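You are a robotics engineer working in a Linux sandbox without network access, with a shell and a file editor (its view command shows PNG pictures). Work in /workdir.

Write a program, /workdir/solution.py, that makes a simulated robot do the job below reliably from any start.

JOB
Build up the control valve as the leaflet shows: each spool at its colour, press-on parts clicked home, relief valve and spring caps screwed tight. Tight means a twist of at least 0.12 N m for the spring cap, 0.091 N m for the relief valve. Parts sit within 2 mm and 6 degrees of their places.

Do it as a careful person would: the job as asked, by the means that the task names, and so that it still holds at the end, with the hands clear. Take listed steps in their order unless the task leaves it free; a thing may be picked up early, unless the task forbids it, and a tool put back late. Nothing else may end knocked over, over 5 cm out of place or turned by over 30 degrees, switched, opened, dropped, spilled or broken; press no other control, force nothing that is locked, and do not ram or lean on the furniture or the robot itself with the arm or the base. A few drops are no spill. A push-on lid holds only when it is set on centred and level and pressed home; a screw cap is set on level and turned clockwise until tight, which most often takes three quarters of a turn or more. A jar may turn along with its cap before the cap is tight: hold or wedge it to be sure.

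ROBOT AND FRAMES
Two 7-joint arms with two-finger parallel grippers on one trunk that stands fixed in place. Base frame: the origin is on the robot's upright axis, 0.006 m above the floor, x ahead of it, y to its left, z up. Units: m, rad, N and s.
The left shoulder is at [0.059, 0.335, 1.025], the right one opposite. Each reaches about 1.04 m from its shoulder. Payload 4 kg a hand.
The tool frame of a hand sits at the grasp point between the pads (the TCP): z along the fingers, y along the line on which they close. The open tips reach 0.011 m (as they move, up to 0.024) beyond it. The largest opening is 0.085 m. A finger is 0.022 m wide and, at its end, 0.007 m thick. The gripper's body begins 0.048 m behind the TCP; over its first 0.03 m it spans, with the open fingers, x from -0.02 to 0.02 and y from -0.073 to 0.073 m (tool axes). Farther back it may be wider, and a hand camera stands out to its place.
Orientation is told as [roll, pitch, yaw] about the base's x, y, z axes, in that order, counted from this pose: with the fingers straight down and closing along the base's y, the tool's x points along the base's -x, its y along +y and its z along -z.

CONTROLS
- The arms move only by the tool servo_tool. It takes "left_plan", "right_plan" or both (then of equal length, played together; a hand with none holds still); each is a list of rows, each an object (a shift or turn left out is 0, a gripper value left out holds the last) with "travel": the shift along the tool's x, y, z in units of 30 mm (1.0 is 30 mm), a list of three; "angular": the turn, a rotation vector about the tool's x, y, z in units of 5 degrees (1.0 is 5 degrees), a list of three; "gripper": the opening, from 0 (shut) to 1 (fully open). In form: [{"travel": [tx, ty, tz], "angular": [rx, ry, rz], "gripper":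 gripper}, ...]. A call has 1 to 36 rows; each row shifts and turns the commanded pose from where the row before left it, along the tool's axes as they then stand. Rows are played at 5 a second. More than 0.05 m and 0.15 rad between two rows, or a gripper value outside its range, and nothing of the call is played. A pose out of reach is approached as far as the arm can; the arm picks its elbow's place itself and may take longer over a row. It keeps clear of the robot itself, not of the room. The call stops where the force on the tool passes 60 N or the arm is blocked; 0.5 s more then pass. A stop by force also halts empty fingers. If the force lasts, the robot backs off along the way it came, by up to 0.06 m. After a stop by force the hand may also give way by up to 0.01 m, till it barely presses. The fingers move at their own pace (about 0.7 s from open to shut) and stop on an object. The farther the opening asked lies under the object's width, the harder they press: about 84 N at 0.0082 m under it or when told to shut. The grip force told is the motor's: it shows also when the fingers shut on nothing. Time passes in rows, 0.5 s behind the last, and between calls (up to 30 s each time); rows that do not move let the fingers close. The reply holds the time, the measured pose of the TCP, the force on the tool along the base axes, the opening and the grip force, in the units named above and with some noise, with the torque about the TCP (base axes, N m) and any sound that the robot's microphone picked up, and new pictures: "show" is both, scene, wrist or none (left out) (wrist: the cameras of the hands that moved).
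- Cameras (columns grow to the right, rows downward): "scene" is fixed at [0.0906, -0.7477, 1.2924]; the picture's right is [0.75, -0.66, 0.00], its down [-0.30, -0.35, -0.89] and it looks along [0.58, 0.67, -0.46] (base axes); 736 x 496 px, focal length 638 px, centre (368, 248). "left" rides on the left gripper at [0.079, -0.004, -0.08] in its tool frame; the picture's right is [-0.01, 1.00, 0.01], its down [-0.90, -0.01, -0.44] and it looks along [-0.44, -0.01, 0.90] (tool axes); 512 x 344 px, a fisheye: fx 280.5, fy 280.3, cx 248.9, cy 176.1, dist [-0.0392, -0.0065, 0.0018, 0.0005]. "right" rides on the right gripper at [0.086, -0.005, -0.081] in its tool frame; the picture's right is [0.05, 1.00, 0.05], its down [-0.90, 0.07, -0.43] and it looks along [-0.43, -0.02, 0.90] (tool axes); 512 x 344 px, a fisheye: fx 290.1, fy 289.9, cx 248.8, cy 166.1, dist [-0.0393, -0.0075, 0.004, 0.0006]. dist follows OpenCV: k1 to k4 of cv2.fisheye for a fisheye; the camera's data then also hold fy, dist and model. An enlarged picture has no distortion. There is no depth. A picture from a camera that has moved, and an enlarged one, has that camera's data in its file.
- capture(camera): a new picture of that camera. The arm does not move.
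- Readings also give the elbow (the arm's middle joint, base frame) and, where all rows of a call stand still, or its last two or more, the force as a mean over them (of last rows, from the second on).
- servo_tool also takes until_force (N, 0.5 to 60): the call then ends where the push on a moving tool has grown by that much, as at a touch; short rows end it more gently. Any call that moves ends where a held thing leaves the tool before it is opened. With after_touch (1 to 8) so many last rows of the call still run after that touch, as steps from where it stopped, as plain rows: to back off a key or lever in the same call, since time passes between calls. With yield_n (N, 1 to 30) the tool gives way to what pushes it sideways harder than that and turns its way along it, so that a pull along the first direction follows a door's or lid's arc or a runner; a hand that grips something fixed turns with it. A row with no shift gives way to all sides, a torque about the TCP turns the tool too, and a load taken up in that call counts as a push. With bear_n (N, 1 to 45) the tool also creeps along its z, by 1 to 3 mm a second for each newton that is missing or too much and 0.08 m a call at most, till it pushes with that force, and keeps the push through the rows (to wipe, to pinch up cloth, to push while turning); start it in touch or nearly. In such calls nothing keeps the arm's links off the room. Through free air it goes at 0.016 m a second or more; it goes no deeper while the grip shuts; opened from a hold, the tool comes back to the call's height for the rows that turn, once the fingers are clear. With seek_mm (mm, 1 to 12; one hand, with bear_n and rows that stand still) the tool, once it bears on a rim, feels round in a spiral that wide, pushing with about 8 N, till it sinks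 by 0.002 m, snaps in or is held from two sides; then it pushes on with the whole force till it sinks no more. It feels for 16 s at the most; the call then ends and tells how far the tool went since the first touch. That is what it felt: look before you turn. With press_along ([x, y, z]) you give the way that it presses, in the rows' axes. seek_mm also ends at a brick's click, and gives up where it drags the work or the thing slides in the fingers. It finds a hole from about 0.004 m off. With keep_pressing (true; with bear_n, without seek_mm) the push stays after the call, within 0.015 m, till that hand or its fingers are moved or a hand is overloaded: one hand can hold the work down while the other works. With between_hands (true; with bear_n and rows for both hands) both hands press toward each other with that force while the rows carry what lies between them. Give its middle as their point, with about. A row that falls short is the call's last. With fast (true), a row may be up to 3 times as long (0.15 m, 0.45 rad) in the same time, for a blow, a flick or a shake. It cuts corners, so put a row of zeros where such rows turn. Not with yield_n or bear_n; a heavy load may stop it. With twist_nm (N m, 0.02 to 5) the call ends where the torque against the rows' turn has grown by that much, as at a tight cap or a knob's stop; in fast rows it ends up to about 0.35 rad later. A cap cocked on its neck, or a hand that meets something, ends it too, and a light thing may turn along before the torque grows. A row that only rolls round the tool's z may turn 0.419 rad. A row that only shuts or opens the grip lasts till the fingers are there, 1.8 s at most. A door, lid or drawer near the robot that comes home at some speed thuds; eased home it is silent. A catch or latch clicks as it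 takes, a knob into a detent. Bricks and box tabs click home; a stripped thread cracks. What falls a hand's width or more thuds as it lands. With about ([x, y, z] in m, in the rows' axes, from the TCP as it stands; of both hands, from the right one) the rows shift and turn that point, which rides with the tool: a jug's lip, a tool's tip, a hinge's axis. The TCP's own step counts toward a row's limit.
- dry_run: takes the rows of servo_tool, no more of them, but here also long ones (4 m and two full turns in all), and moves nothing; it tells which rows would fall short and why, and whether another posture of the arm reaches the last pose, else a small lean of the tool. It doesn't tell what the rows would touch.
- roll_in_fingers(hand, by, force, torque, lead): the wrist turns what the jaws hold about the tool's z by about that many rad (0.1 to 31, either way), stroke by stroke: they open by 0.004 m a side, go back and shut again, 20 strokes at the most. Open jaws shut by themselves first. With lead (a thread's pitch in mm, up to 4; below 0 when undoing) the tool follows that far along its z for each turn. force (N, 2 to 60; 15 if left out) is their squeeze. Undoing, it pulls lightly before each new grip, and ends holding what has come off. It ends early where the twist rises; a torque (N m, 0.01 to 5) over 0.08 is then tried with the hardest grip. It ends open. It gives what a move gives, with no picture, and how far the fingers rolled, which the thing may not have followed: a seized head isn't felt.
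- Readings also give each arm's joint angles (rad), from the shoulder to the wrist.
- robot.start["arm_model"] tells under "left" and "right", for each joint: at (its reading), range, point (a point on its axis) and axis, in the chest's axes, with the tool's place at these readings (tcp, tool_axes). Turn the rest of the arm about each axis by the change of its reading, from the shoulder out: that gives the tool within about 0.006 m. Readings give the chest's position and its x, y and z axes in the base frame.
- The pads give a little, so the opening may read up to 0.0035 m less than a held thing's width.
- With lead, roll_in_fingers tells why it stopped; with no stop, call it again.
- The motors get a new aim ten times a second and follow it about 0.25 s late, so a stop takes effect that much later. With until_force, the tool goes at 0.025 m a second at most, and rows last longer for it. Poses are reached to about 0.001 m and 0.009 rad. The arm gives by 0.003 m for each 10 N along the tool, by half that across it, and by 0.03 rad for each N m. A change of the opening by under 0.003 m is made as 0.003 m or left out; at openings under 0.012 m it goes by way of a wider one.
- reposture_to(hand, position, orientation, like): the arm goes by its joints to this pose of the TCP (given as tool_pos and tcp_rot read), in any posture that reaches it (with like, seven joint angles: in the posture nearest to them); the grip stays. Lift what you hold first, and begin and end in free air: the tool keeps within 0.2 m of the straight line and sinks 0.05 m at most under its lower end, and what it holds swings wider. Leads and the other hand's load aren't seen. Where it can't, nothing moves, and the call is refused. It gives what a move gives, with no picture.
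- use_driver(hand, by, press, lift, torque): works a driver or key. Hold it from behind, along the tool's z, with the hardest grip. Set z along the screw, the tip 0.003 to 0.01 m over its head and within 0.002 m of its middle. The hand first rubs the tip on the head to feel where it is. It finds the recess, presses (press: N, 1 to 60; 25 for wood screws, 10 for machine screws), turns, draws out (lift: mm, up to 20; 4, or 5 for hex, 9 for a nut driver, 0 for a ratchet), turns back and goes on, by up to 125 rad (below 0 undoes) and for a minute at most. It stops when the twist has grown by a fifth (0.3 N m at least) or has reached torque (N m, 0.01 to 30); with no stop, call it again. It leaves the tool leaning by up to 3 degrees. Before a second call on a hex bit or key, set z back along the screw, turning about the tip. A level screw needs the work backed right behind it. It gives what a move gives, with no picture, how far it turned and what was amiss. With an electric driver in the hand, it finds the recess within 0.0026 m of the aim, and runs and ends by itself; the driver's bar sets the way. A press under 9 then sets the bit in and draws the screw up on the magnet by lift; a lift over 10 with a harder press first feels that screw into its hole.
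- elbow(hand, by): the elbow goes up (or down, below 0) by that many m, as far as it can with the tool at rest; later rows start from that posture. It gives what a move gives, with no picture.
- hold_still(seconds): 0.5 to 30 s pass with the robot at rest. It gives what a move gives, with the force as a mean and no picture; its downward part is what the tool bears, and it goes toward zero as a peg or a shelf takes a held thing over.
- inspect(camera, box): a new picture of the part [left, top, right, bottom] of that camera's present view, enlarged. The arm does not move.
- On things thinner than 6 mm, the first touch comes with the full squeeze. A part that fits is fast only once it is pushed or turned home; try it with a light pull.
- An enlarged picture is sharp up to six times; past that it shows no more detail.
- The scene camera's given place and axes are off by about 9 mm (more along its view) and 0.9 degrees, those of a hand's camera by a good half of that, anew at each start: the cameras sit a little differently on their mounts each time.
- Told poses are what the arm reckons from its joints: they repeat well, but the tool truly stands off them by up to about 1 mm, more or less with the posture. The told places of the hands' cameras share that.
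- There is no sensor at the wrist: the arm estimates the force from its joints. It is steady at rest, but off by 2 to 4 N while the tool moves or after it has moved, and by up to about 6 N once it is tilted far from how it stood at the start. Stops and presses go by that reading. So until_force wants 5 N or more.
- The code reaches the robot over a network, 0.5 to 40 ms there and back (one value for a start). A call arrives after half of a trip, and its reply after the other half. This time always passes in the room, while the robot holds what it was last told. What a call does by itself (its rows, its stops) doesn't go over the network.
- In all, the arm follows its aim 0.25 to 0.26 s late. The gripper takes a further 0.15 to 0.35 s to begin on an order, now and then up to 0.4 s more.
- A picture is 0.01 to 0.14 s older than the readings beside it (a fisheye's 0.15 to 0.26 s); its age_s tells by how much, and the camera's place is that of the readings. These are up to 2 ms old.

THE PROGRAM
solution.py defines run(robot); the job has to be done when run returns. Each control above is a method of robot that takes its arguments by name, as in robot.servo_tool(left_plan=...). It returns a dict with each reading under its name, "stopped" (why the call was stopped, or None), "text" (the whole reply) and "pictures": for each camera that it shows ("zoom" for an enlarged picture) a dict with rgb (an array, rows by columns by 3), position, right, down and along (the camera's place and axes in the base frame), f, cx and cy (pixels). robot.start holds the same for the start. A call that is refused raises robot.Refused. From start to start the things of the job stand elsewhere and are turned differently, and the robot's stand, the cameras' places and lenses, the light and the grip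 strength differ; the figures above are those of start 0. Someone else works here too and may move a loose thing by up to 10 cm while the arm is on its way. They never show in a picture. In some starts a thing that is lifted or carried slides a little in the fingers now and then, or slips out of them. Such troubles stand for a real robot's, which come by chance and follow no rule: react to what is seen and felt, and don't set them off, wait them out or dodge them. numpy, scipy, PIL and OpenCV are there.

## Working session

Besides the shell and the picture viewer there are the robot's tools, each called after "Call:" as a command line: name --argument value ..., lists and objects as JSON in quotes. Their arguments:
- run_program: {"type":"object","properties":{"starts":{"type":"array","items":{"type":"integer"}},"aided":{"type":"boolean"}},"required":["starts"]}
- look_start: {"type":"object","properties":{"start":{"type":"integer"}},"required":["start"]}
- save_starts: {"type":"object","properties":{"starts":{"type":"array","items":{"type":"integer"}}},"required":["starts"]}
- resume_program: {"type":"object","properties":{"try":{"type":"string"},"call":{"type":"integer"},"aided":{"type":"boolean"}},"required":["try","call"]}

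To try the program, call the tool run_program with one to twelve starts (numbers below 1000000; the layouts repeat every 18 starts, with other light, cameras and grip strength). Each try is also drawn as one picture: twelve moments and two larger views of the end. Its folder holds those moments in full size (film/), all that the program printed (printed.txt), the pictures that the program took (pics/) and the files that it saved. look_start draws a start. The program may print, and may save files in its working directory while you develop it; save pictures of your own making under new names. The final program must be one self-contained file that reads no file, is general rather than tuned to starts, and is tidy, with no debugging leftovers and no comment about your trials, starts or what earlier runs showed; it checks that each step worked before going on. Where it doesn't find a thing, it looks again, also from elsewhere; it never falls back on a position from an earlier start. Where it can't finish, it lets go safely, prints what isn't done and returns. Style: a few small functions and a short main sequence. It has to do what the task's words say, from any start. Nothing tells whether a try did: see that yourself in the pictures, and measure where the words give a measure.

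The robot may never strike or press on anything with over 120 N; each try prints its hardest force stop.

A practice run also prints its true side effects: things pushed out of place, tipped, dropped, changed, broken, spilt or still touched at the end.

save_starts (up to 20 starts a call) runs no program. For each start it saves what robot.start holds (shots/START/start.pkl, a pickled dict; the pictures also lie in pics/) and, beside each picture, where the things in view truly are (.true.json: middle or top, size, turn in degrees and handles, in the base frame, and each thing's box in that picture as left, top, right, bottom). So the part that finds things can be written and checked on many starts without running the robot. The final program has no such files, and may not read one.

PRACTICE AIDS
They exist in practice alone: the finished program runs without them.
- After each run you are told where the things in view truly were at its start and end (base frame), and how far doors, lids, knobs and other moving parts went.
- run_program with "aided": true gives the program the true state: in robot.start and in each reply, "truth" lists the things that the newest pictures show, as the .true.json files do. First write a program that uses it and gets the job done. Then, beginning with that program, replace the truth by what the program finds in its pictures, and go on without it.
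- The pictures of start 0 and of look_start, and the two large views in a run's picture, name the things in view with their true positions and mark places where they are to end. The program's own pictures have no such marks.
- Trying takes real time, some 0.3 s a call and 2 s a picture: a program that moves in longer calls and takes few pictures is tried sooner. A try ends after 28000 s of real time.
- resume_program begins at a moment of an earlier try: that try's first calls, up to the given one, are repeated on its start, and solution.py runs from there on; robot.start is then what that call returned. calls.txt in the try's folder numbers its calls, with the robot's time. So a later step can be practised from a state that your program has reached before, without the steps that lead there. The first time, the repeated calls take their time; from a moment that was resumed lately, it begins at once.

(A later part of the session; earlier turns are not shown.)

```bash
cd /workdir; wc -l src/*.py; cat src/a_head.py src/a_zdbg.py src/b_view.py src/c_hand.py
```

```text
   52 src/a_head.py
   64 src/a_zdbg.py
  120 src/b_view.py
  236 src/c_hand.py
  121 src/d_valve.py
  163 src/e_parts.py
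  142 src/f_bench.py
  173 src/g_plan.py
   43 src/h_seat.py
   61 src/i_look.py
  277 src/j_work.py
 1452 total
"""Builds up the control valve in the leaflet's order.

The hand cameras map the bench and are calibrated on the valve body. Each part is then
looked at, picked up, measured in the fingers, fitted by feel and checked.
Lengths of parts are told in mm for a kit of size 1; the kit's true size is measured.
"""
import contextlib
import functools
import itertools
from dataclasses import dataclass, replace

import cv2
import numpy as np
from scipy import ndimage
from scipy.optimize import least_squares
from scipy.spatial.transform import Rotation

UP = np.array([0.0, 0.0, 1.0])
DOWN = np.diag([-1.0, 1.0, -1.0])
TURN = 2 * np.pi
CELL = 0.002


class Trouble(Exception):
    """A step did not go as it should."""


def heading(angle):
    return np.array([np.cos(angle), np.sin(angle), 0.0])


CIRCLE = np.array([heading(angle) for angle in np.arange(40) * TURN / 40])


def unit(v):
    return v / np.linalg.norm(v)


def wrap(angle):
    return (angle + np.pi) % TURN - np.pi


def tilted(yaw, tilt=0.0):
    """A hand's angles: its yaw and a level rotation vector, here one about the closing line."""
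    return np.array([yaw, -tilt * np.sin(yaw), tilt * np.cos(yaw)])


def attitude(angles):
    """The tool's axes at these angles."""
    return cv2.Rodrigues(np.r_[angles[1:], 0])[0] @ cv2.Rodrigues(angles[0] * UP)[0] @ DOWN


#DBG<
import pickle, time, os, sys
np.set_printoptions(precision=4, suppress=True, linewidth=220)
DBG = {'n': 0, 't': 0, 'calls': 0, 'live': False}
def log(*a):
    if not DBG['live']: return print(*a)
    with open('log.txt', 'a') as f: print(f"#{DBG['calls']} {DBG['t']:.0f}s", *a, file=f)
def say(h, tag):
    r = h.reply
    extra = [l for l in r['text'].split('\n') if not l.startswith(('t:', 'left_', 'right_', 'chest', 'left joints', 'right joints'))]
    log(f"[{tag}] {h.side[0]} p={h.place} a={h.angles.round(3)} F={h.force} Tz={r[h.side+'_wrist_torque'][2]} w={h.width} gf={r[h.side+'_gripper_force']}", *[e[:330] for e in extra])
class Spy:
    def __init__(s, robot):
        s._r = robot; s.start = robot.start; s.Refused = robot.Refused; DBG['live'] = True; DBG['robot'] = s
    def __getattr__(s, name):
        def call(**kw):
            DBG['calls'] += 1
            r = getattr(s._r, name)(**kw)
            DBG['t'] = r.get('t', DBG['t'])
            if name == 'inspect' and kw['camera'] != 'scene':
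                p = dict(r['pictures']['zoom']); p['side'] = kw['camera']; p['truth'] = r.get('truth'); p['rgb'] = None; p.update(DBG.get('extra', {}))
                pickle.dump(p, open(f"c{DBG['calls']:04d}.pkl", 'wb'))
                cv2.imwrite(f"c{DBG['calls']:04d}.png", r['pictures']['zoom']['rgb'][..., ::-1])
            if r.get('truth'): DBG['truth'] = r['truth']
            return r
        return call
def scene_zoom(name, P, half=0.06):
    robot = DBG['robot']
    if 'scene' not in DBG:
        DBG['scene'] = (robot.start.get('pictures') or {}).get('scene') or robot.capture(camera='scene')['pictures']['scene']
    c = DBG['scene']; d = np.array(P) - c['position']; z = d @ c['along']
    u = c['cx'] + c['f'] * (d @ c['right']) / z; v = c['cy'] + c['f'] * (d @ c['down']) / z; h = c['f'] * half / z
    u = np.clip(u, h * 1.48, 736 - h * 1.48); v = np.clip(v, h, 496 - h)
    r = robot.inspect(camera='scene', box=[max(0, int(u - h * 1.48)), max(0, int(v - h)), min(736, int(u + h * 1.48)), min(496, int(v + h))])
    cv2.imwrite(f"s{DBG['calls']:04d}_{name}.png", r['pictures']['zoom']['rgb'][..., ::-1])
def truth_near(P, name=''):
    T = [t for t in DBG.get('truth', []) if name in t['name']]
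    if not T: return None
    t = min(T, key=lambda t: np.linalg.norm(np.array(t['centre']) - P))
    return (t['name'], t['centre'], t['foot_top_z'], t['tilt'], t['yaw'])
def dump_bench(f):
    B = f.bench; b = B.body
    log('BENCH', [sum(p.kind is k for p in B.loose) for k in KINDS], [(p.kind.name, p.axis.round(1)) for p in B.loose if p.axis[2] < 0.9])
    pickle.dump(dict(body=(b.origin, b.yaw, b.mm), top=B.top, blocks=B.blocks, scenery=B.scenery.heights, loose=[(p.kind.name, p.middle, p.axis, p.colour) for p in B.loose],
        cal={h.side: (h.body.origin, h.body.yaw, h.body.mm, h.mount) for h in f.hands}, left=len(f.seats), seated=f.seated), open(f'bench{f.surveys - 1}.pkl', 'wb'))
def check_load(hand, tag):
    p = hand.held(); DBG['note'] = (tag, p.kind.name, p.middle, p.axis, p.mm)
    v = hand.picture(p.middle, 0.02 + p.kind.length * p.mm / 2)
    q, sc = fit_edges([v], p, Ground(0))
    log(tag, 'in hand', (q.middle - p.middle) @ hand.axes * 1000, round(sc, 2), 'w', hand.width, truth_near(p.middle), p.middle)
def verify(f):
    b = f.bench.body; T = {}
    for w in (*BORES, RELIEF_PORT, *PORTS):
        scene_zoom('v', b.at(w + 20 * UP), 0.025)
        T.update({(t['name'], *t['centre']): t for t in DBG.get('truth', [])})
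        if not T: break
    scene_zoom('end', b.origin, 0.1)
    out = []
    for seat in leaflet(f.colours) if T else ():
        p = seat.part(b, seat.home); name = {'seal': 'spool seal', 'spring': 'centring', 'spool': seat.colour}.get(seat.kind.name, seat.kind.name)
        c = [(np.array(t['centre']) - p.middle) * 1000 for t in T.values() if name in t['name']]
        e = min(c, key=np.linalg.norm, default=np.full(3, 999)); out.append(f'{e[2]:.1f}' + ('' if np.hypot(*e[:2]) < 2 else '!'))
    log('VERIFY', *out)
#DBG>
# ---------------------------------------------------------------- pictures

class View:
    """An enlarged picture of a hand camera; `mount` corrects the camera's told place."""

    def __init__(self, picture, mount, fingers):
        self.rgb = picture["rgb"]
        self.told_place = np.array(picture["position"])
        self.told_axes = np.array([picture["right"], picture["down"], picture["along"]])
        self.lens = np.array([[picture["f"], 0, picture["cx"] - 0.5],
                              [0, picture["f"], picture["cy"] - 0.5], [0, 0, 1]])
        self.slopes = {}
        self.correct(mount)
        self.free = ~self.cover(fingers)

    def correct(self, mount):
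        self.place = self.told_place + mount[:3] @ self.told_axes
        self.matrix = self.lens @ Rotation.from_rotvec(mount[3:]).as_matrix() @ self.told_axes
        return self

    def pixels(self, points):
        seen = (points - self.place) @ self.matrix.T
        return seen[..., :2] / np.maximum(seen[..., 2:], 1e-3)

    def on_level(self, pixel, z):
        ray = np.linalg.solve(self.matrix, [pixel[0], pixel[1], 1.0])
        return self.place + ray * (z - self.place[2]) / ray[2]

    def cover(self, solids):
        """The pixels that convex solids, each given by its corners, fill."""
        return filled(self.rgb.shape[:2], [self.pixels(solid) for solid in solids])

    def within(self, mask, points):
        u, v = np.moveaxis(np.int64(np.floor(self.pixels(points) + 1.5)), -1, 0)
        return np.pad(mask, 1)[np.clip(v, 0, mask.shape[0] + 1), np.clip(u, 0, mask.shape[1] + 1)]

    def shows(self, points):
        return self.within(self.free, points)

    def colours(self, points):
        at = self.pixels(points).astype(np.float32)
        flat = at.reshape(-1, at.shape[-2], 2)
        found = cv2.remap(self.rgb.astype(np.float32), flat, None, cv2.INTER_LINEAR, borderMode=cv2.BORDER_REPLICATE)
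        return found.reshape(at.shape[:-1] + (3,))

    def scale(self, point):
        """Pixels to the metre at that point."""
        return self.lens[0, 0] / ((point - self.place) @ self.matrix[2])

    def tints(self):
        """Masks of the bare wood and of the ways in which things stand out from it."""
        red, green, blue = cv2.split(np.log(cv2.GaussianBlur(np.float32(self.rgb), (0, 0), 1) + 8))
        hue, saturation, value = hsv(self.rgb)
        brown = self.free & (hue > 4) & (hue < 66) & (saturation > 0.2) & (saturation < 0.88) & (abs(value - 120) < 95)
        redder, yellower, lighter = (shade - np.median(shade[brown] if brown.any() else shade)
                                     for shade in (red - green, green - blue, green))
        wood = (np.hypot(redder, yellower) < 0.16) & (lighter < 0.5)
        grey = ~wood & (redder + yellower < -0.2) & (redder > -0.45)
        glow = redder + lighter / 4
        return {"wood": wood, "green": redder < -0.42, "orange": ~wood & (glow > 0.26), "grey": grey,
                "amber": ~wood & (glow < 0.34) & ((redder + yellower > -0.2) | (value > 250)),
                "pale": grey & (lighter > 0), "dark": grey & (lighter < 0.1), "light": lighter > 0.35}

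    def detail(self, points):
        """The contrast of fine lines at each point."""
        sigma = max(0.7, 0.00025 * self.scale(points[0]))
        smooth = cv2.GaussianBlur(np.log(np.float32(self.rgb).mean(-1) + 30), (0, 0), sigma)
        bend = cv2.Laplacian(smooth, -1, scale=sigma ** 2)
        return abs(cv2.remap(bend, np.float32(self.pixels(points))[None], None, cv2.INTER_LINEAR)[0])

    def edges(self, points, runs, blur):
        """How clearly, from 0 to 1, an edge passes each point in the direction given."""
        if not points.size:
            return np.zeros(points.shape[:-1])
        sigma = 2 ** round(np.log2(max(1.0, blur * self.scale(points[0, 0]))))
        if sigma not in self.slopes:
            smooth = cv2.GaussianBlur(np.log(np.float32(self.rgb) + 30), (0, 0), sigma)
            self.slopes[sigma] = [cv2.Sobel(smooth, -1, dx, 1 - dx, scale=sigma / 8) for dx in (1, 0)]
        at = self.pixels(points)
        run = self.pixels(points + 1e-4 * runs) - at
        run /= np.linalg.norm(run, axis=-1, keepdims=True) + 1e-9
        du, dv = (cv2.remap(slope, np.float32(at), None, cv2.INTER_LINEAR) for slope in self.slopes[sigma])
        across = np.linalg.norm(du * run[..., 1:] - dv * run[..., :1], axis=-1)
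        along = np.linalg.norm(du * run[..., :1] + dv * run[..., 1:], axis=-1)
        return across / (across + 2 * along + 0.1)


def filled(shape, outlines):
    """A mask with the convex hull of each outline, given as (column, row) pairs, filled in."""
    mask = np.zeros(shape, np.uint8)
    for outline in outlines:
        cv2.fillConvexPoly(mask, cv2.convexHull(np.int32(np.clip(outline, -1e4, 1e4) * 16)), 1, shift=4)
    return mask > 0


def hsv(rgb):
    """Hue in degrees, saturation 0 to 1 and value 0 to 255."""
    flat = cv2.cvtColor(np.float32(rgb).reshape(-1, 1, 3), cv2.COLOR_RGB2HSV)
    return np.moveaxis(flat.reshape(np.shape(rgb)), -1, 0)


def paints(rgb):
    """Masks of the three colours that tell the spools apart."""
    hue, saturation, value = hsv(rgb)
    vivid = (saturation > 0.4) & (value > 60)
    return {"red": vivid & ((hue > 315) | (hue < 28)), "yellow": vivid & (hue > 28) & (hue < 75),
            "blue": vivid & (hue > 183) & (hue < 255)}


def blobs(mask, least, most):
    """Middle and mask of each patch whose area lies between the bounds."""
    count, labels, stats, middles = cv2.connectedComponentsWithStats(np.uint8(mask))
    return [(middles[i], labels == i) for i in range(1, count) if least < stats[i, 4] < most]


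def level_grid(xs, ys, z):
    return np.stack(np.broadcast_arrays(xs[:, None], ys[None, :], z), -1)


# ---------------------------------------------------------------- arms

UPPER_ARM, FOREARM, WRIST_TO_TCP = 0.4208, 0.3143, 0.3096
REACH = 0.731
ELBOW_UP = [-0.73, 0.15, 0, 1.6, 0, 1.4, 2.27]
OPEN = 0.085
PAD = 0.011     # half a finger's width
GIVE = 0.0006   # how far the aim runs ahead of the tool for each newton that it presses
WRIST_BOXES = np.array([[(-20, 20), (-30, 30), (-99, -48)], [(-37, 37), (-22, 22), (-360, -99)],
                        [(-22, 22), (-38, 38), (-360, -99)], [(-51, -33), (-17, 17), (-118, -81)],
                        [(62, 106), (-19, 21), (-112, -67)], [(35, 66), (-13, 13), (-128, -95)],
                        [(35, 76), (-44, 44), (-168, -137)]]) / 1000


def tip_length(width):
    """How far the fingertips stand beyond the TCP at this opening."""
    return np.sqrt(0.0572 ** 2 - (width / 2 - 0.0052) ** 2) - 0.0329


def finger_boxes(width):
    """Both fingers as boxes: x, y and z ranges in the tool's axes."""
    pad, tip = 500 * width, 1000 * tip_length(width)
    one = np.array([[(-11, 11), (pad, pad + 7.5), (tip - 38, tip)],
                    [(-8, 8), (pad + 7, pad + 14), (tip - 45, tip - 7)],
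                    [(-20, 20), (pad + 1, pad + 14), (-48, tip - 38)],
                    [(-14, 14), (pad + 14, pad + 33), (-60, tip - 33)],
                    [(-14, 14), (pad + 30, 52 + pad / 2), (-60, -30)],
                    [(-14, 14), (30, 66 + pad / 6), (-85, -52)]]) / 1000
    return np.vstack([one, one * [[1], [-1], [1]]])


def corners(box):
    return np.array(list(itertools.product(*box)))


@functools.cache
def hand_points(width):
    """Points on those faces of the hand that can face the bench."""
    clouds = []
    for box in np.vstack([finger_boxes(width), WRIST_BOXES]):
        cloud = corners([np.linspace(a, b, int(abs(b - a) / 0.013) + 2) for a, b in box])
        clouds.append(cloud[np.isin(cloud[:, 0], box[0]) | (cloud[:, 2] == box[2, 1])])
    return np.vstack(clouds)


def between(start, end, step=0.04, turn=0.14):
    """Poses at even steps after the first pose, up to the second."""
    shift, swing = end[0] - start[0], end[1] - start[1]
    count = int(max(np.linalg.norm(shift) / step, (abs(swing[0]) + np.hypot(*swing[1:])) / turn)) + 1
    return [(start[0] + shift * i / count, start[1] + swing * i / count) for i in range(1, count + 1)]


class Hand:
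    """One arm. A pose is a place of the TCP and the angles that `attitude` takes."""

    def __init__(self, robot, side):
        self.robot, self.side = robot, side
        self.sign = 1 if side == "left" else -1
        self.shoulder = np.array([0.06, 0.33 * self.sign, robot.start["chest position"][2]])
        self.parking = self.shoulder + [0.3, 0.27 * self.sign, 0.03], tilted(1.6 * self.sign)
        self.mount = np.zeros(6)
        self.body = None    # the valve body, as this arm reckons it
        self.load = None    # the part in the fingers, in the tool's axes
        self.clicked = False
        self.read(robot.start)
        self.aim = self.place, self.angles
        self.fisheye = robot.capture(camera=side)["pictures"][side]
        self.camera_place = (self.fisheye["position"] - self.place) @ self.axes
        self.camera_axes = np.array([self.fisheye[way] for way in ("right", "down", "along")]) @ self.axes

    def call(self, control, **arguments):
        try:
            return self.read(control(**arguments))
        except self.robot.Refused as refusal:
            raise Trouble(f"the robot refused a move: {refusal}") from refusal

    def read(self, reply):
        self.reply = reply
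        self.place = np.array(reply[self.side + "_tool_pos"])
        turned = Rotation.from_euler("xyz", reply[self.side + "_tcp_rot"])
        self.axes = turned.as_matrix() @ DOWN
        self.force = np.array(reply[self.side + "_force"])
        self.width = reply[self.side + "_gripper_width"]
        heard = str(reply.get("heard"))
        self.clicked = "snap" in heard or self.clicked and "pop" not in heard
        swing = np.cross(self.axes[:, 2], UP) / np.sinc(np.arccos(min(-self.axes[2, 2], 1)) / np.pi)
        yaw = (Rotation.from_rotvec(-swing) * turned).as_rotvec()[2]
        spin = -self.sign * reply[self.side + "_joint angles"][6]
        self.angles = np.array([self.unwound(self.place, yaw, spin), *swing[:2]])
        return reply

    def easy_yaw(self, place):
        """The yaw at which the last joint stands in the middle of its range."""
        out = place - self.shoulder
        return np.arctan2(out[1], out[0]) + np.pi

    def unwound(self, place, yaw, spin):
        """The yaw, counted so that moving between two yaws never crosses the last joint's stop."""
        near = self.easy_yaw(place) + spin
        return near + wrap(yaw - near)

    def posture(self, place, axes):
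        """Stretch of the arm, bend of the wrist and angle of the last joint, with the elbow up."""
        out = place - WRIST_TO_TCP * axes[:, 2] - self.shoulder
        stretch = np.linalg.norm(out)
        droop = np.arccos(np.clip((stretch ** 2 + FOREARM ** 2 - UPPER_ARM ** 2) / (2 * stretch * FOREARM), -1, 1))
        rise = np.arcsin(out[2] / stretch) - droop
        forearm = (np.cos(rise) * unit(out * [1, 1, 0]) + np.sin(rise) * UP) @ axes
        outward = forearm[:2] @ (out @ axes)[:2] > 0
        return stretch, np.arccos(forearm[2]) * (1 if outward else -1), np.arctan2(forearm[1], forearm[0])

    def strain(self, place, axes):
        """How awkward a pose is for the arm; infinite if it is beyond it."""
        stretch, bend, spin = self.posture(place, axes)
        if not (0.27 < stretch < REACH and 0.2 < bend < 1.95 and abs(spin) < 2.7):
            return np.inf
        return 0.7 * (stretch / REACH) ** 16 + 0.03 / bend ** 2 + 0.4 * (spin / 2.7) ** 4

    def within_reach(self, place, angles):
        """The pose, drawn level toward the shoulder as far as the arm's length asks, and righted as far as the wrist does."""
        axes = attitude(angles)
        out = place - WRIST_TO_TCP * axes[:, 2] - self.shoulder
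        level = out * [1, 1, 0]
        drawn = place - unit(level) * max(np.linalg.norm(level) - np.sqrt(REACH ** 2 - out[2] ** 2) + 1e-4, 0)
        if 0.15 < self.posture(drawn, axes)[1] < 1.98 or np.hypot(*angles[1:]) < 0.1:
            return drawn, angles
        return self.within_reach(place, angles * [1, 0.98, 0.98])

    def pose(self, place, angles):
        spin = self.posture(place, attitude(angles))[2]
        return self.within_reach(place, np.array([self.unwound(place, angles[0], spin), *angles[1:]]))

    def held(self):
        """The load in the base's axes."""
        return replace(self.load, middle=self.place + self.axes @ self.load.middle, axis=self.axes @ self.load.axis)

    def unfold(self):
        """Goes to the parking place with the elbow up."""
        place, angles = self.parking
        self.call(self.robot.reposture_to, hand=self.side, position=list(place), orientation=[0, 0, angles[0]], like=ELBOW_UP)
        self.aim = self.place, self.angles

    def rows(self, poses):
        """Rows that lead from the arm's aim through these poses."""
        rows = []
        for (place, angles), (goal, goal_angles) in itertools.pairwise([self.aim, *poses]):
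            axes = attitude(angles)
            turn = Rotation.from_matrix(axes.T @ attitude(goal_angles)).as_rotvec(degrees=True)
            rows.append({"travel": list((goal - place) @ axes / 0.03), "angular": list(turn.round(6) / 5)})
        return rows

    def play(self, rows, **options):
        for first in range(0, len(rows), 36):
            self.call(self.robot.servo_tool, **{self.side + "_plan": rows[first:first + 36]}, **options)
            if self.reply.get('heard'): say(self, 'HEARD')  #DBG
            if self.reply["stopped"]:
                self.aim = self.place, self.angles
                if "left the tool" in self.reply["stopped"]:
                    say(self, 'SLIP')  #DBG
                    self.load = None
                    raise Trouble("it slipped out of the fingers")
                break

    def follow(self, poses, width=None, settle=True):
        """Moves through free air. Rows count from the arm's aim, which is kept track of here."""
        place, angles = poses[-1]
        for _ in range(3):
            rows = self.rows(poses + poses[-1:] * (3 * settle))
            if width is not None:
                rows.insert(len(poses), {"gripper": min(width / OPEN, 1.0)})
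            self.play(rows)
            miss = np.linalg.norm(self.place - place) + 0.1 * np.linalg.norm(self.angles - angles)
            trust = 0.2 if miss < 0.0032 else 1.0
            self.aim = place + trust * (self.place - place), angles + trust * (self.angles - angles)
            if self.reply["stopped"] or miss > 0.0032: say(self, f'follow miss {miss*1000:.1f}')  #DBG
            if self.reply["stopped"] or miss > 0.04 or np.linalg.norm(self.force) > 15:
                break
            if miss < (0.0032 if settle else 0.01):
                return
            poses = between(self.aim, (place, angles))
        if self.reply["stopped"] or miss > 0.005:
            raise Trouble(f"the {self.side} arm was stopped on its way")

    def go(self, place, angles=None, **options):
        self.follow(between(self.aim, self.pose(place, self.aim[1] if angles is None else angles)), **options)

    def lower(self, place):
        """Goes down to that place or until it touches; tells whether it touched."""
        angles = self.aim[1]
        self.play(self.rows(between(self.aim, (place, angles), 0.005)), until_force=7)
        touched = bool(self.reply["stopped"])
        self.aim = np.r_[place[:2], self.place[2]] if touched else place, angles
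        say(self, f'lower {place[2]:.4f}')  #DBG
        return touched

    def press(self, force, seek=None):
        """Pushes straight down, feeling round for a way in if `seek` (mm) is given."""
        angles = self.aim[1]
        self.play([{}] * 8, bear_n=force, press_along=list(-UP @ attitude(angles)), **({"seek_mm": seek} if seek else {}))
        if not self.reply["stopped"]:
            self.aim = self.place - UP * GIVE * max(self.force[2], 0), angles
        say(self, f'press {force} {seek}')  #DBG

    def turn(self, poses, **options):
        """Rolls the upright hand through poses that lie on one upright line."""
        rows = self.rows([(np.r_[poses[0][0][:2], self.aim[0][2]], tilted(self.aim[1][0])), *poses])
        self.aim = poses[-1]
        self.play(rows, **options)
        if options: say(self, 'turn')  #DBG

    def grip(self, width):
        self.play([{"gripper": float(np.clip(width / OPEN, 0, 1))}])

    def grips(self, width):
        """Whether the fingers press on something of this width."""
        return abs(self.width + 0.001 - width) < 0.0042 and self.reply[self.side + "_gripper_force"] > 0.8

    def twist(self):
        return self.call(self.robot.hold_still, seconds=1.0)[self.side + "_wrist_torque"][2]

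    def picture(self, point, radius):
        """An enlarged picture of what lies within `radius` of the point."""
        lens = self.fisheye
        seen = self.camera_axes @ ((point - self.place) @ self.axes - self.camera_place) - self.mount[:3]
        ends = (seen[:2] + [[-radius, 0], [radius, 0]]) / max(seen[2], 0.03)
        matrix = np.array([[lens["f"], 0, lens["cx"]], [0, lens["fy"], lens["cy"]], [0, 0, 1]])
        (left, v0), (right, v1) = cv2.fisheye.distortPoints(ends[None], matrix, np.array(lens["dist"], float))[0]
        height, width = lens["rgb"].shape[:2]
        row = np.clip((v0 + v1) / 2, 8, height - 8)
        box = [np.clip(left, 0, width - 20), row - 8, np.clip(right, 20, width), row + 8]
        DBG['extra'] = dict(side=self.side, mount=self.mount, place=self.place, axes=self.axes, width=self.width, point=point, note=DBG.pop('note', None))  #DBG
        reply = self.robot.inspect(camera=self.side, box=[int(round(edge)) for edge in box])
        fingers = [self.place + corners(box) @ self.axes.T for box in finger_boxes(max(self.width - 0.002, 0))]
        return View(reply["pictures"]["zoom"], self.mount, fingers)
```

```bash
cd /workdir; cat src/j_work.py
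```

```text
# ---------------------------------------------------------------- the work

THREAD = 22.2   # rad from where a thread starts to its stop


def stroke(left, span):
    """The angles of a stroke's rows; it slows down toward the thread's stop, which is due after `left`."""
    angle = 0.0
    for _ in range(35):
        if angle < span:
            angle = min(span, angle + (np.clip(0.2 * (left - angle - 0.25), 0.03, 0.4) if angle < left + 0.6 else 0.07))
            yield angle


class Fitter:
    """Works through the leaflet with one hand at a time."""

    def __init__(self, hands):
        body, colours = measure_valve(hands)
        self.hands, self.bench, self.seats = hands, Bench(body), leaflet(colours)
        self.hand = None        # the hand that is over the bench
        self.origin = None      # the grasp at which its load was taken
        self.seated = False     # whether the next seat's part already rests in it
        self.surveys = 0
        self.colours = colours  #DBG

    def park(self):
        if self.hand:
            self.travel(self.hand, self.hand.pose(*self.hand.parking))
            self.hand = None

    def travel(self, hand, goal, width=None):
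        """Goes there over everything in the way, once the other hand has made room."""
        if hand is not self.hand:
            self.park()
            self.hand = hand
        points = [hand_points(round(opening, 3)) for opening in (hand.width, hand.width if width is None else width)]
        across, down = clear_way(hand, goal, np.vstack(points + (hand.load.solids() if hand.load else [])), self.bench.ground())
        hand.follow(across, width, settle=False)
        hand.follow(down)

    def survey(self):
        """Maps the bench, each time from somewhere else."""
        shift, views = 0.04 * heading(2.4 * self.surveys) * bool(self.surveys), []
        for hand in self.hands:
            for x, y in ((0.52, 0.12), (0.8, 0.12), (0.8, 0.38), (0.52, 0.38)):
                DBG['note'] = ('survey', self.surveys)  #DBG
                views.append(overlook(hand, x + shift[0], y * hand.sign + shift[1]))
            hand.go(*hand.parking)
        self.surveys += 1
        self.bench.chart(views, [seat.kind for seat in self.seats[self.seated:]])
        dump_bench(self)  #DBG

    def look_at(self, grasp):
        """Measures the part anew from close by."""
        bench, hand, part = self.bench, grasp.hand, grasp.part
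        self.travel(hand, vantage(bench, grasp), grasp.opening)
        DBG['note'] = ('look', part.kind.name, part.middle, part.axis, bench.mm, bench.table)  #DBG
        views = [hand.picture(part.along(part.kind.grip[0]), 0.04 + part.kind.length * part.mm / 2)]
        spot = np.r_[part.middle[:2], bench.table]
        if bench.rise(part) > 0.04:
            seen = racked(views, spot, bench.mm, bench.fixed)
        else:
            seen = identify(views, spot, bench.mm, bench.fixed, [part.kind])
            fitted, edges = fit_edges(views, part, bench.fixed)
            seen = fitted if not seen and edges > 0.31 else seen
        if not seen or (seen.kind, seen.colour) != (part.kind, part.colour):
            raise Trouble("it is no longer where it was")
        log('seen', (seen.middle - part.middle) * 1000, seen.axis, truth_near(seen.middle))  #DBG
        part.middle, part.axis = seen.middle, seen.axis

    def pick(self, grasp):
        hand, part, above, (place, _) = grasp.hand, grasp.part, grasp.pose(0.035), grasp.pose()
        if np.linalg.norm((hand.place - place)[:2]) < 0.006 and np.linalg.norm(hand.angles - above[1]) < 0.1:
            hand.follow(between(hand.aim, above, 0.025), grasp.opening)
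        else:
            self.travel(hand, above, grasp.opening)
        if hand.lower(place) and hand.lower(place) and hand.place[2] > place[2] + 0.003:
            raise Trouble("the fingers came down on something")
        middle = (part.middle - hand.place) @ hand.axes * [1, 0, 1]
        hand.grip(grasp.hold.width - part.kind.squeeze)
        say(hand, f'gripped {grasp.hold.width:.4f} off {(middle - grasp.hold.middle) * 1000}')  #DBG
        if not hand.grips(grasp.hold.width):
            hand.grip(grasp.opening)
            raise Trouble("the fingers did not close on it")
        hand.load, self.origin = replace(part, middle=middle, axis=grasp.hold.axis), grasp
        self.bench.loose.remove(part)
        check_load(hand, 'gripped')  #DBG

    def set_down(self, grasp, part, rise):
        """Lowers the load into the place of `part`, feeling for the way in; tells whether it got there."""
        hand = grasp.hand
        grasp = replace(grasp, part=part, hold=replace(grasp.hold, middle=hand.load.middle))
        self.travel(hand, grasp.pose(rise))
        check_load(hand, 'carried')  #DBG
        hand.go(hand.aim[0] + (part.along(0) - hand.held().along(0)) * [1, 1, 0])
        log('foot off', (part.along(0) - hand.held().along(0)) * 1000)  #DBG
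        z = grasp.pose()[0][2]
        touched = hand.lower(np.r_[hand.aim[0][:2], z - 0.009])
        for force in (8, 15):
            if hand.place[2] > z + 0.0035:
                hand.press(force, seek=4)
                touched = hand.lower(np.r_[hand.aim[0][:2], z - 0.009])
        log(f'set down {(hand.place[2] - z) * 1000:.1f}', touched)  #DBG
        return -0.006 < hand.place[2] - z < 0.0035

    def release(self, grasp):
        grasp.hand.load = None
        grasp.hand.grip(grasp.opening)

    def relay(self, grasp):
        """Leaves the load at a rest on the bench or in the rack."""
        self.set_down(grasp, grasp.part, self.bench.rise(grasp.part))
        self.release(grasp)
        self.bench.loose.append(grasp.part)

    def make_room(self):
        """Moves the parts that the spools would wall in to where there is room."""
        bench = self.bench
        later = margins(Ground(bench.scenery.heights, [solid for seat in self.seats for solid in seat.part(bench.body, seat.home).solids()]))
        for part in [part for part in bench.loose if part.kind in (SPRING, RETAINER, CAP)]:
            if not grasps(self.hands, part, later, bench.table, 0.02):
                _, take, leave = cheapest([takes(bench, self.hands, part)], rests(bench, self.hands, part))
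                log('make room', part, bool(take))  #DBG
                if take:
                    self.look_at(take)
                    self.pick(take)
                    self.relay(leave)

    def bring(self, seat):
        """Moves a part for this seat into it, or a stage nearer."""
        bench = self.bench
        parts = [part for part in bench.loose if (part.kind, part.colour) == (seat.kind, seat.colour)]
        if not parts:
            raise Trouble("it does not show on the bench")
        take, _ = next_move(bench, self.hands, parts, seat)
        self.look_at(take)
        take, leave = next_move(bench, self.hands, [take.part], seat)
        self.pick(take)
        if leave.part.middle[2] < bench.table + 0.05:
            return self.relay(leave)
        self.hand.clicked = False
        if not self.set_down(leave, seat.part(self.hand.body, seat.rest), seat.rise(bench)):
            raise Trouble("it does not go in")
        self.release(leave)
        bench.fitted.append(seat.part(bench.body, seat.rest))
        self.seated = True

    def stand_over(self, seat, height, width, lift):
        """Brings an upright hand's fingertips `lift` above that height on the body; returns the place and the free yaws."""
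        ground = self.bench.scenery.widened(0.008)
        for hand in sorted(self.hands, key=lambda hand: hand is not self.hand):
            place = hand.body.at(seat.where + height * UP) + tip_length(width) * UP
            yaws = free_yaws(hand, place + 0.02 * UP, width, ground)
            if len(yaws) > 16:
                yaw = yaws[-1] if width else np.clip(hand.aim[1][0], yaws[0], yaws[-1])
                self.travel(hand, (place + lift * UP, tilted(yaw)), width)
                return place, yaws
        raise Trouble("no hand can stand upright over it")

    def feel(self, seat, forces):
        """Presses on the part's top with rising force till it clicks; tells how far it then is from home."""
        clicked = self.hand and self.hand.clicked
        place, _ = self.stand_over(seat, seat.home + seat.kind.length, 0, 0.015)
        hand = self.hand
        hand.clicked = clicked
        hand.lower(place - 0.006 * UP)
        for force in forces:
            if not hand.clicked:
                hand.press(force)
        log(f'felt {(hand.place[2] - place[2]) * 1000:.1f} clicked', hand.clicked)  #DBG
        hand.clicked = False
        return hand.place[2] - place[2]

    def bears(self, twist, shut):
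        """Whether the part, gripped anew and turned by small steps, bears this twist."""
        hand = self.hand
        place, (yaw, _, _) = hand.aim
        hand.turn([(place, tilted(yaw + back)) for back in (0.1, 0.1, 0.1, 0.06, 0.04, 0.02, 0)])
        idle = hand.twist()
        hand.grip(shut)
        for step in np.cumsum(np.linspace(0.025, 0.1, 5)):
            hand.turn([(place, tilted(yaw - step))])
            first = hand.reply[hand.side + "_wrist_torque"][2] - idle  #DBG
            borne = hand.twist() - idle
            log(f'wring {step:.2f} went {yaw - hand.angles[0]:.3f} twist {borne:.2f} first {first:.2f} idle {idle}')  #DBG
            if borne > twist:
                return True
        return False

    def screw(self, seat):
        """Turns the part clockwise till it is tight. Strokes are whole sixths of a turn, to suit a hexagon."""
        width = 2 * seat.kind.radius * self.bench.mm
        wide, shut, sink = width + 0.007, width - seat.kind.squeeze, (seat.rest - seat.home) * self.bench.mm * UP
        start, yaws = self.stand_over(seat, seat.rest + seat.kind.grip[1] - 7, width + 0.012, 0.014)
        hand, first = self.hand, yaws[-1]
        span = (first - yaws[0] - 0.2) // (TURN / 6) * TURN / 6

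        def pose(angle):
            return start - sink * min((seat.turned + angle) / THREAD, 1), tilted(first - angle)

        if hand.lower(pose(0)[0]):
            raise Trouble("the fingers came down on it")
        for _ in range(int(THREAD / span) + 9):
            hand.grip(shut)
            if not hand.grips(width):
                hand.grip(wide)
                raise Trouble("the fingers did not close on it")
            hand.turn([pose(angle) for angle in stroke(THREAD - seat.turned, span)], twist_nm=0.4)
            stopped = hand.reply["stopped"]
            seat.turned += first - hand.angles[0]
            hand.grip(wide)
            if stopped or seat.turned > THREAD + 1:
                tight = self.bears(seat.twist + (0.5 if seat.turned < THREAD + 1 else 0.25), shut)
                hand.grip(wide)
                if tight:
                    log(f'TIGHT after {seat.turned:.1f}')  #DBG
                    return
            hand.turn(between((pose(0)[0], tilted(hand.aim[1][0])), pose(0), turn=0.4))
        raise Trouble("its thread does not take")

    def fasten(self, seat):
        """Screws or presses the part home, and does so again if it seems to stand proud."""
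        for leeway in (0.001, 0.002):
            if seat.twist:
                self.screw(seat)
            if not (seat.clicks or seat.twist) or abs(self.feel(seat, (15, 25, 35, 45) * seat.clicks)) < leeway:
                self.bench.fitted[-1], self.seated = seat.part(self.bench.body, seat.home), False
                return
        raise Trouble("it is not home")

    def fit_next(self):
        """Fits the leaflet's next part; after any mishap the bench is mapped anew and it is tried again."""
        seat = self.seats[0]
        log('=====', seat)  #DBG
        for attempt in range(6):
            try:
                if attempt or not self.surveys:
                    self.withdraw()
                    self.survey()
                if seat.kind is SPOOL:
                    self.make_room()
                for _ in range(5):
                    if not self.seated:
                        self.bring(seat)
                if self.seated:
                    self.fasten(seat)
                    return self.seats.pop(0)
            except Trouble as trouble:
                log('TROUBLE', seat, trouble)  #DBG
                print(f"{seat}: {trouble}")
        raise Trouble(f"the {seat} could not be fitted")

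    def withdraw(self):
        """Puts back what is still in the fingers and takes the hand away."""
        if self.hand and self.hand.load:
            self.relay(self.origin)
        self.park()


def run(robot):
    robot = Spy(robot)  #DBG
    hands = [Hand(robot, side) for side in ("right", "left")]
    fitter = None
    try:
        for hand in hands:
            hand.unfold()
        fitter = Fitter(hands)
        while fitter.seats:
            fitter.fit_next()
        print("The valve is built up.")
    except Trouble as trouble:
        print(f"Stopped: {trouble}. Not done: {', '.join(map(str, fitter.seats)) if fitter else 'all of it'}.")
    if fitter:
        with contextlib.suppress(Trouble):
            fitter.withdraw()
        verify(fitter)  #DBG
```

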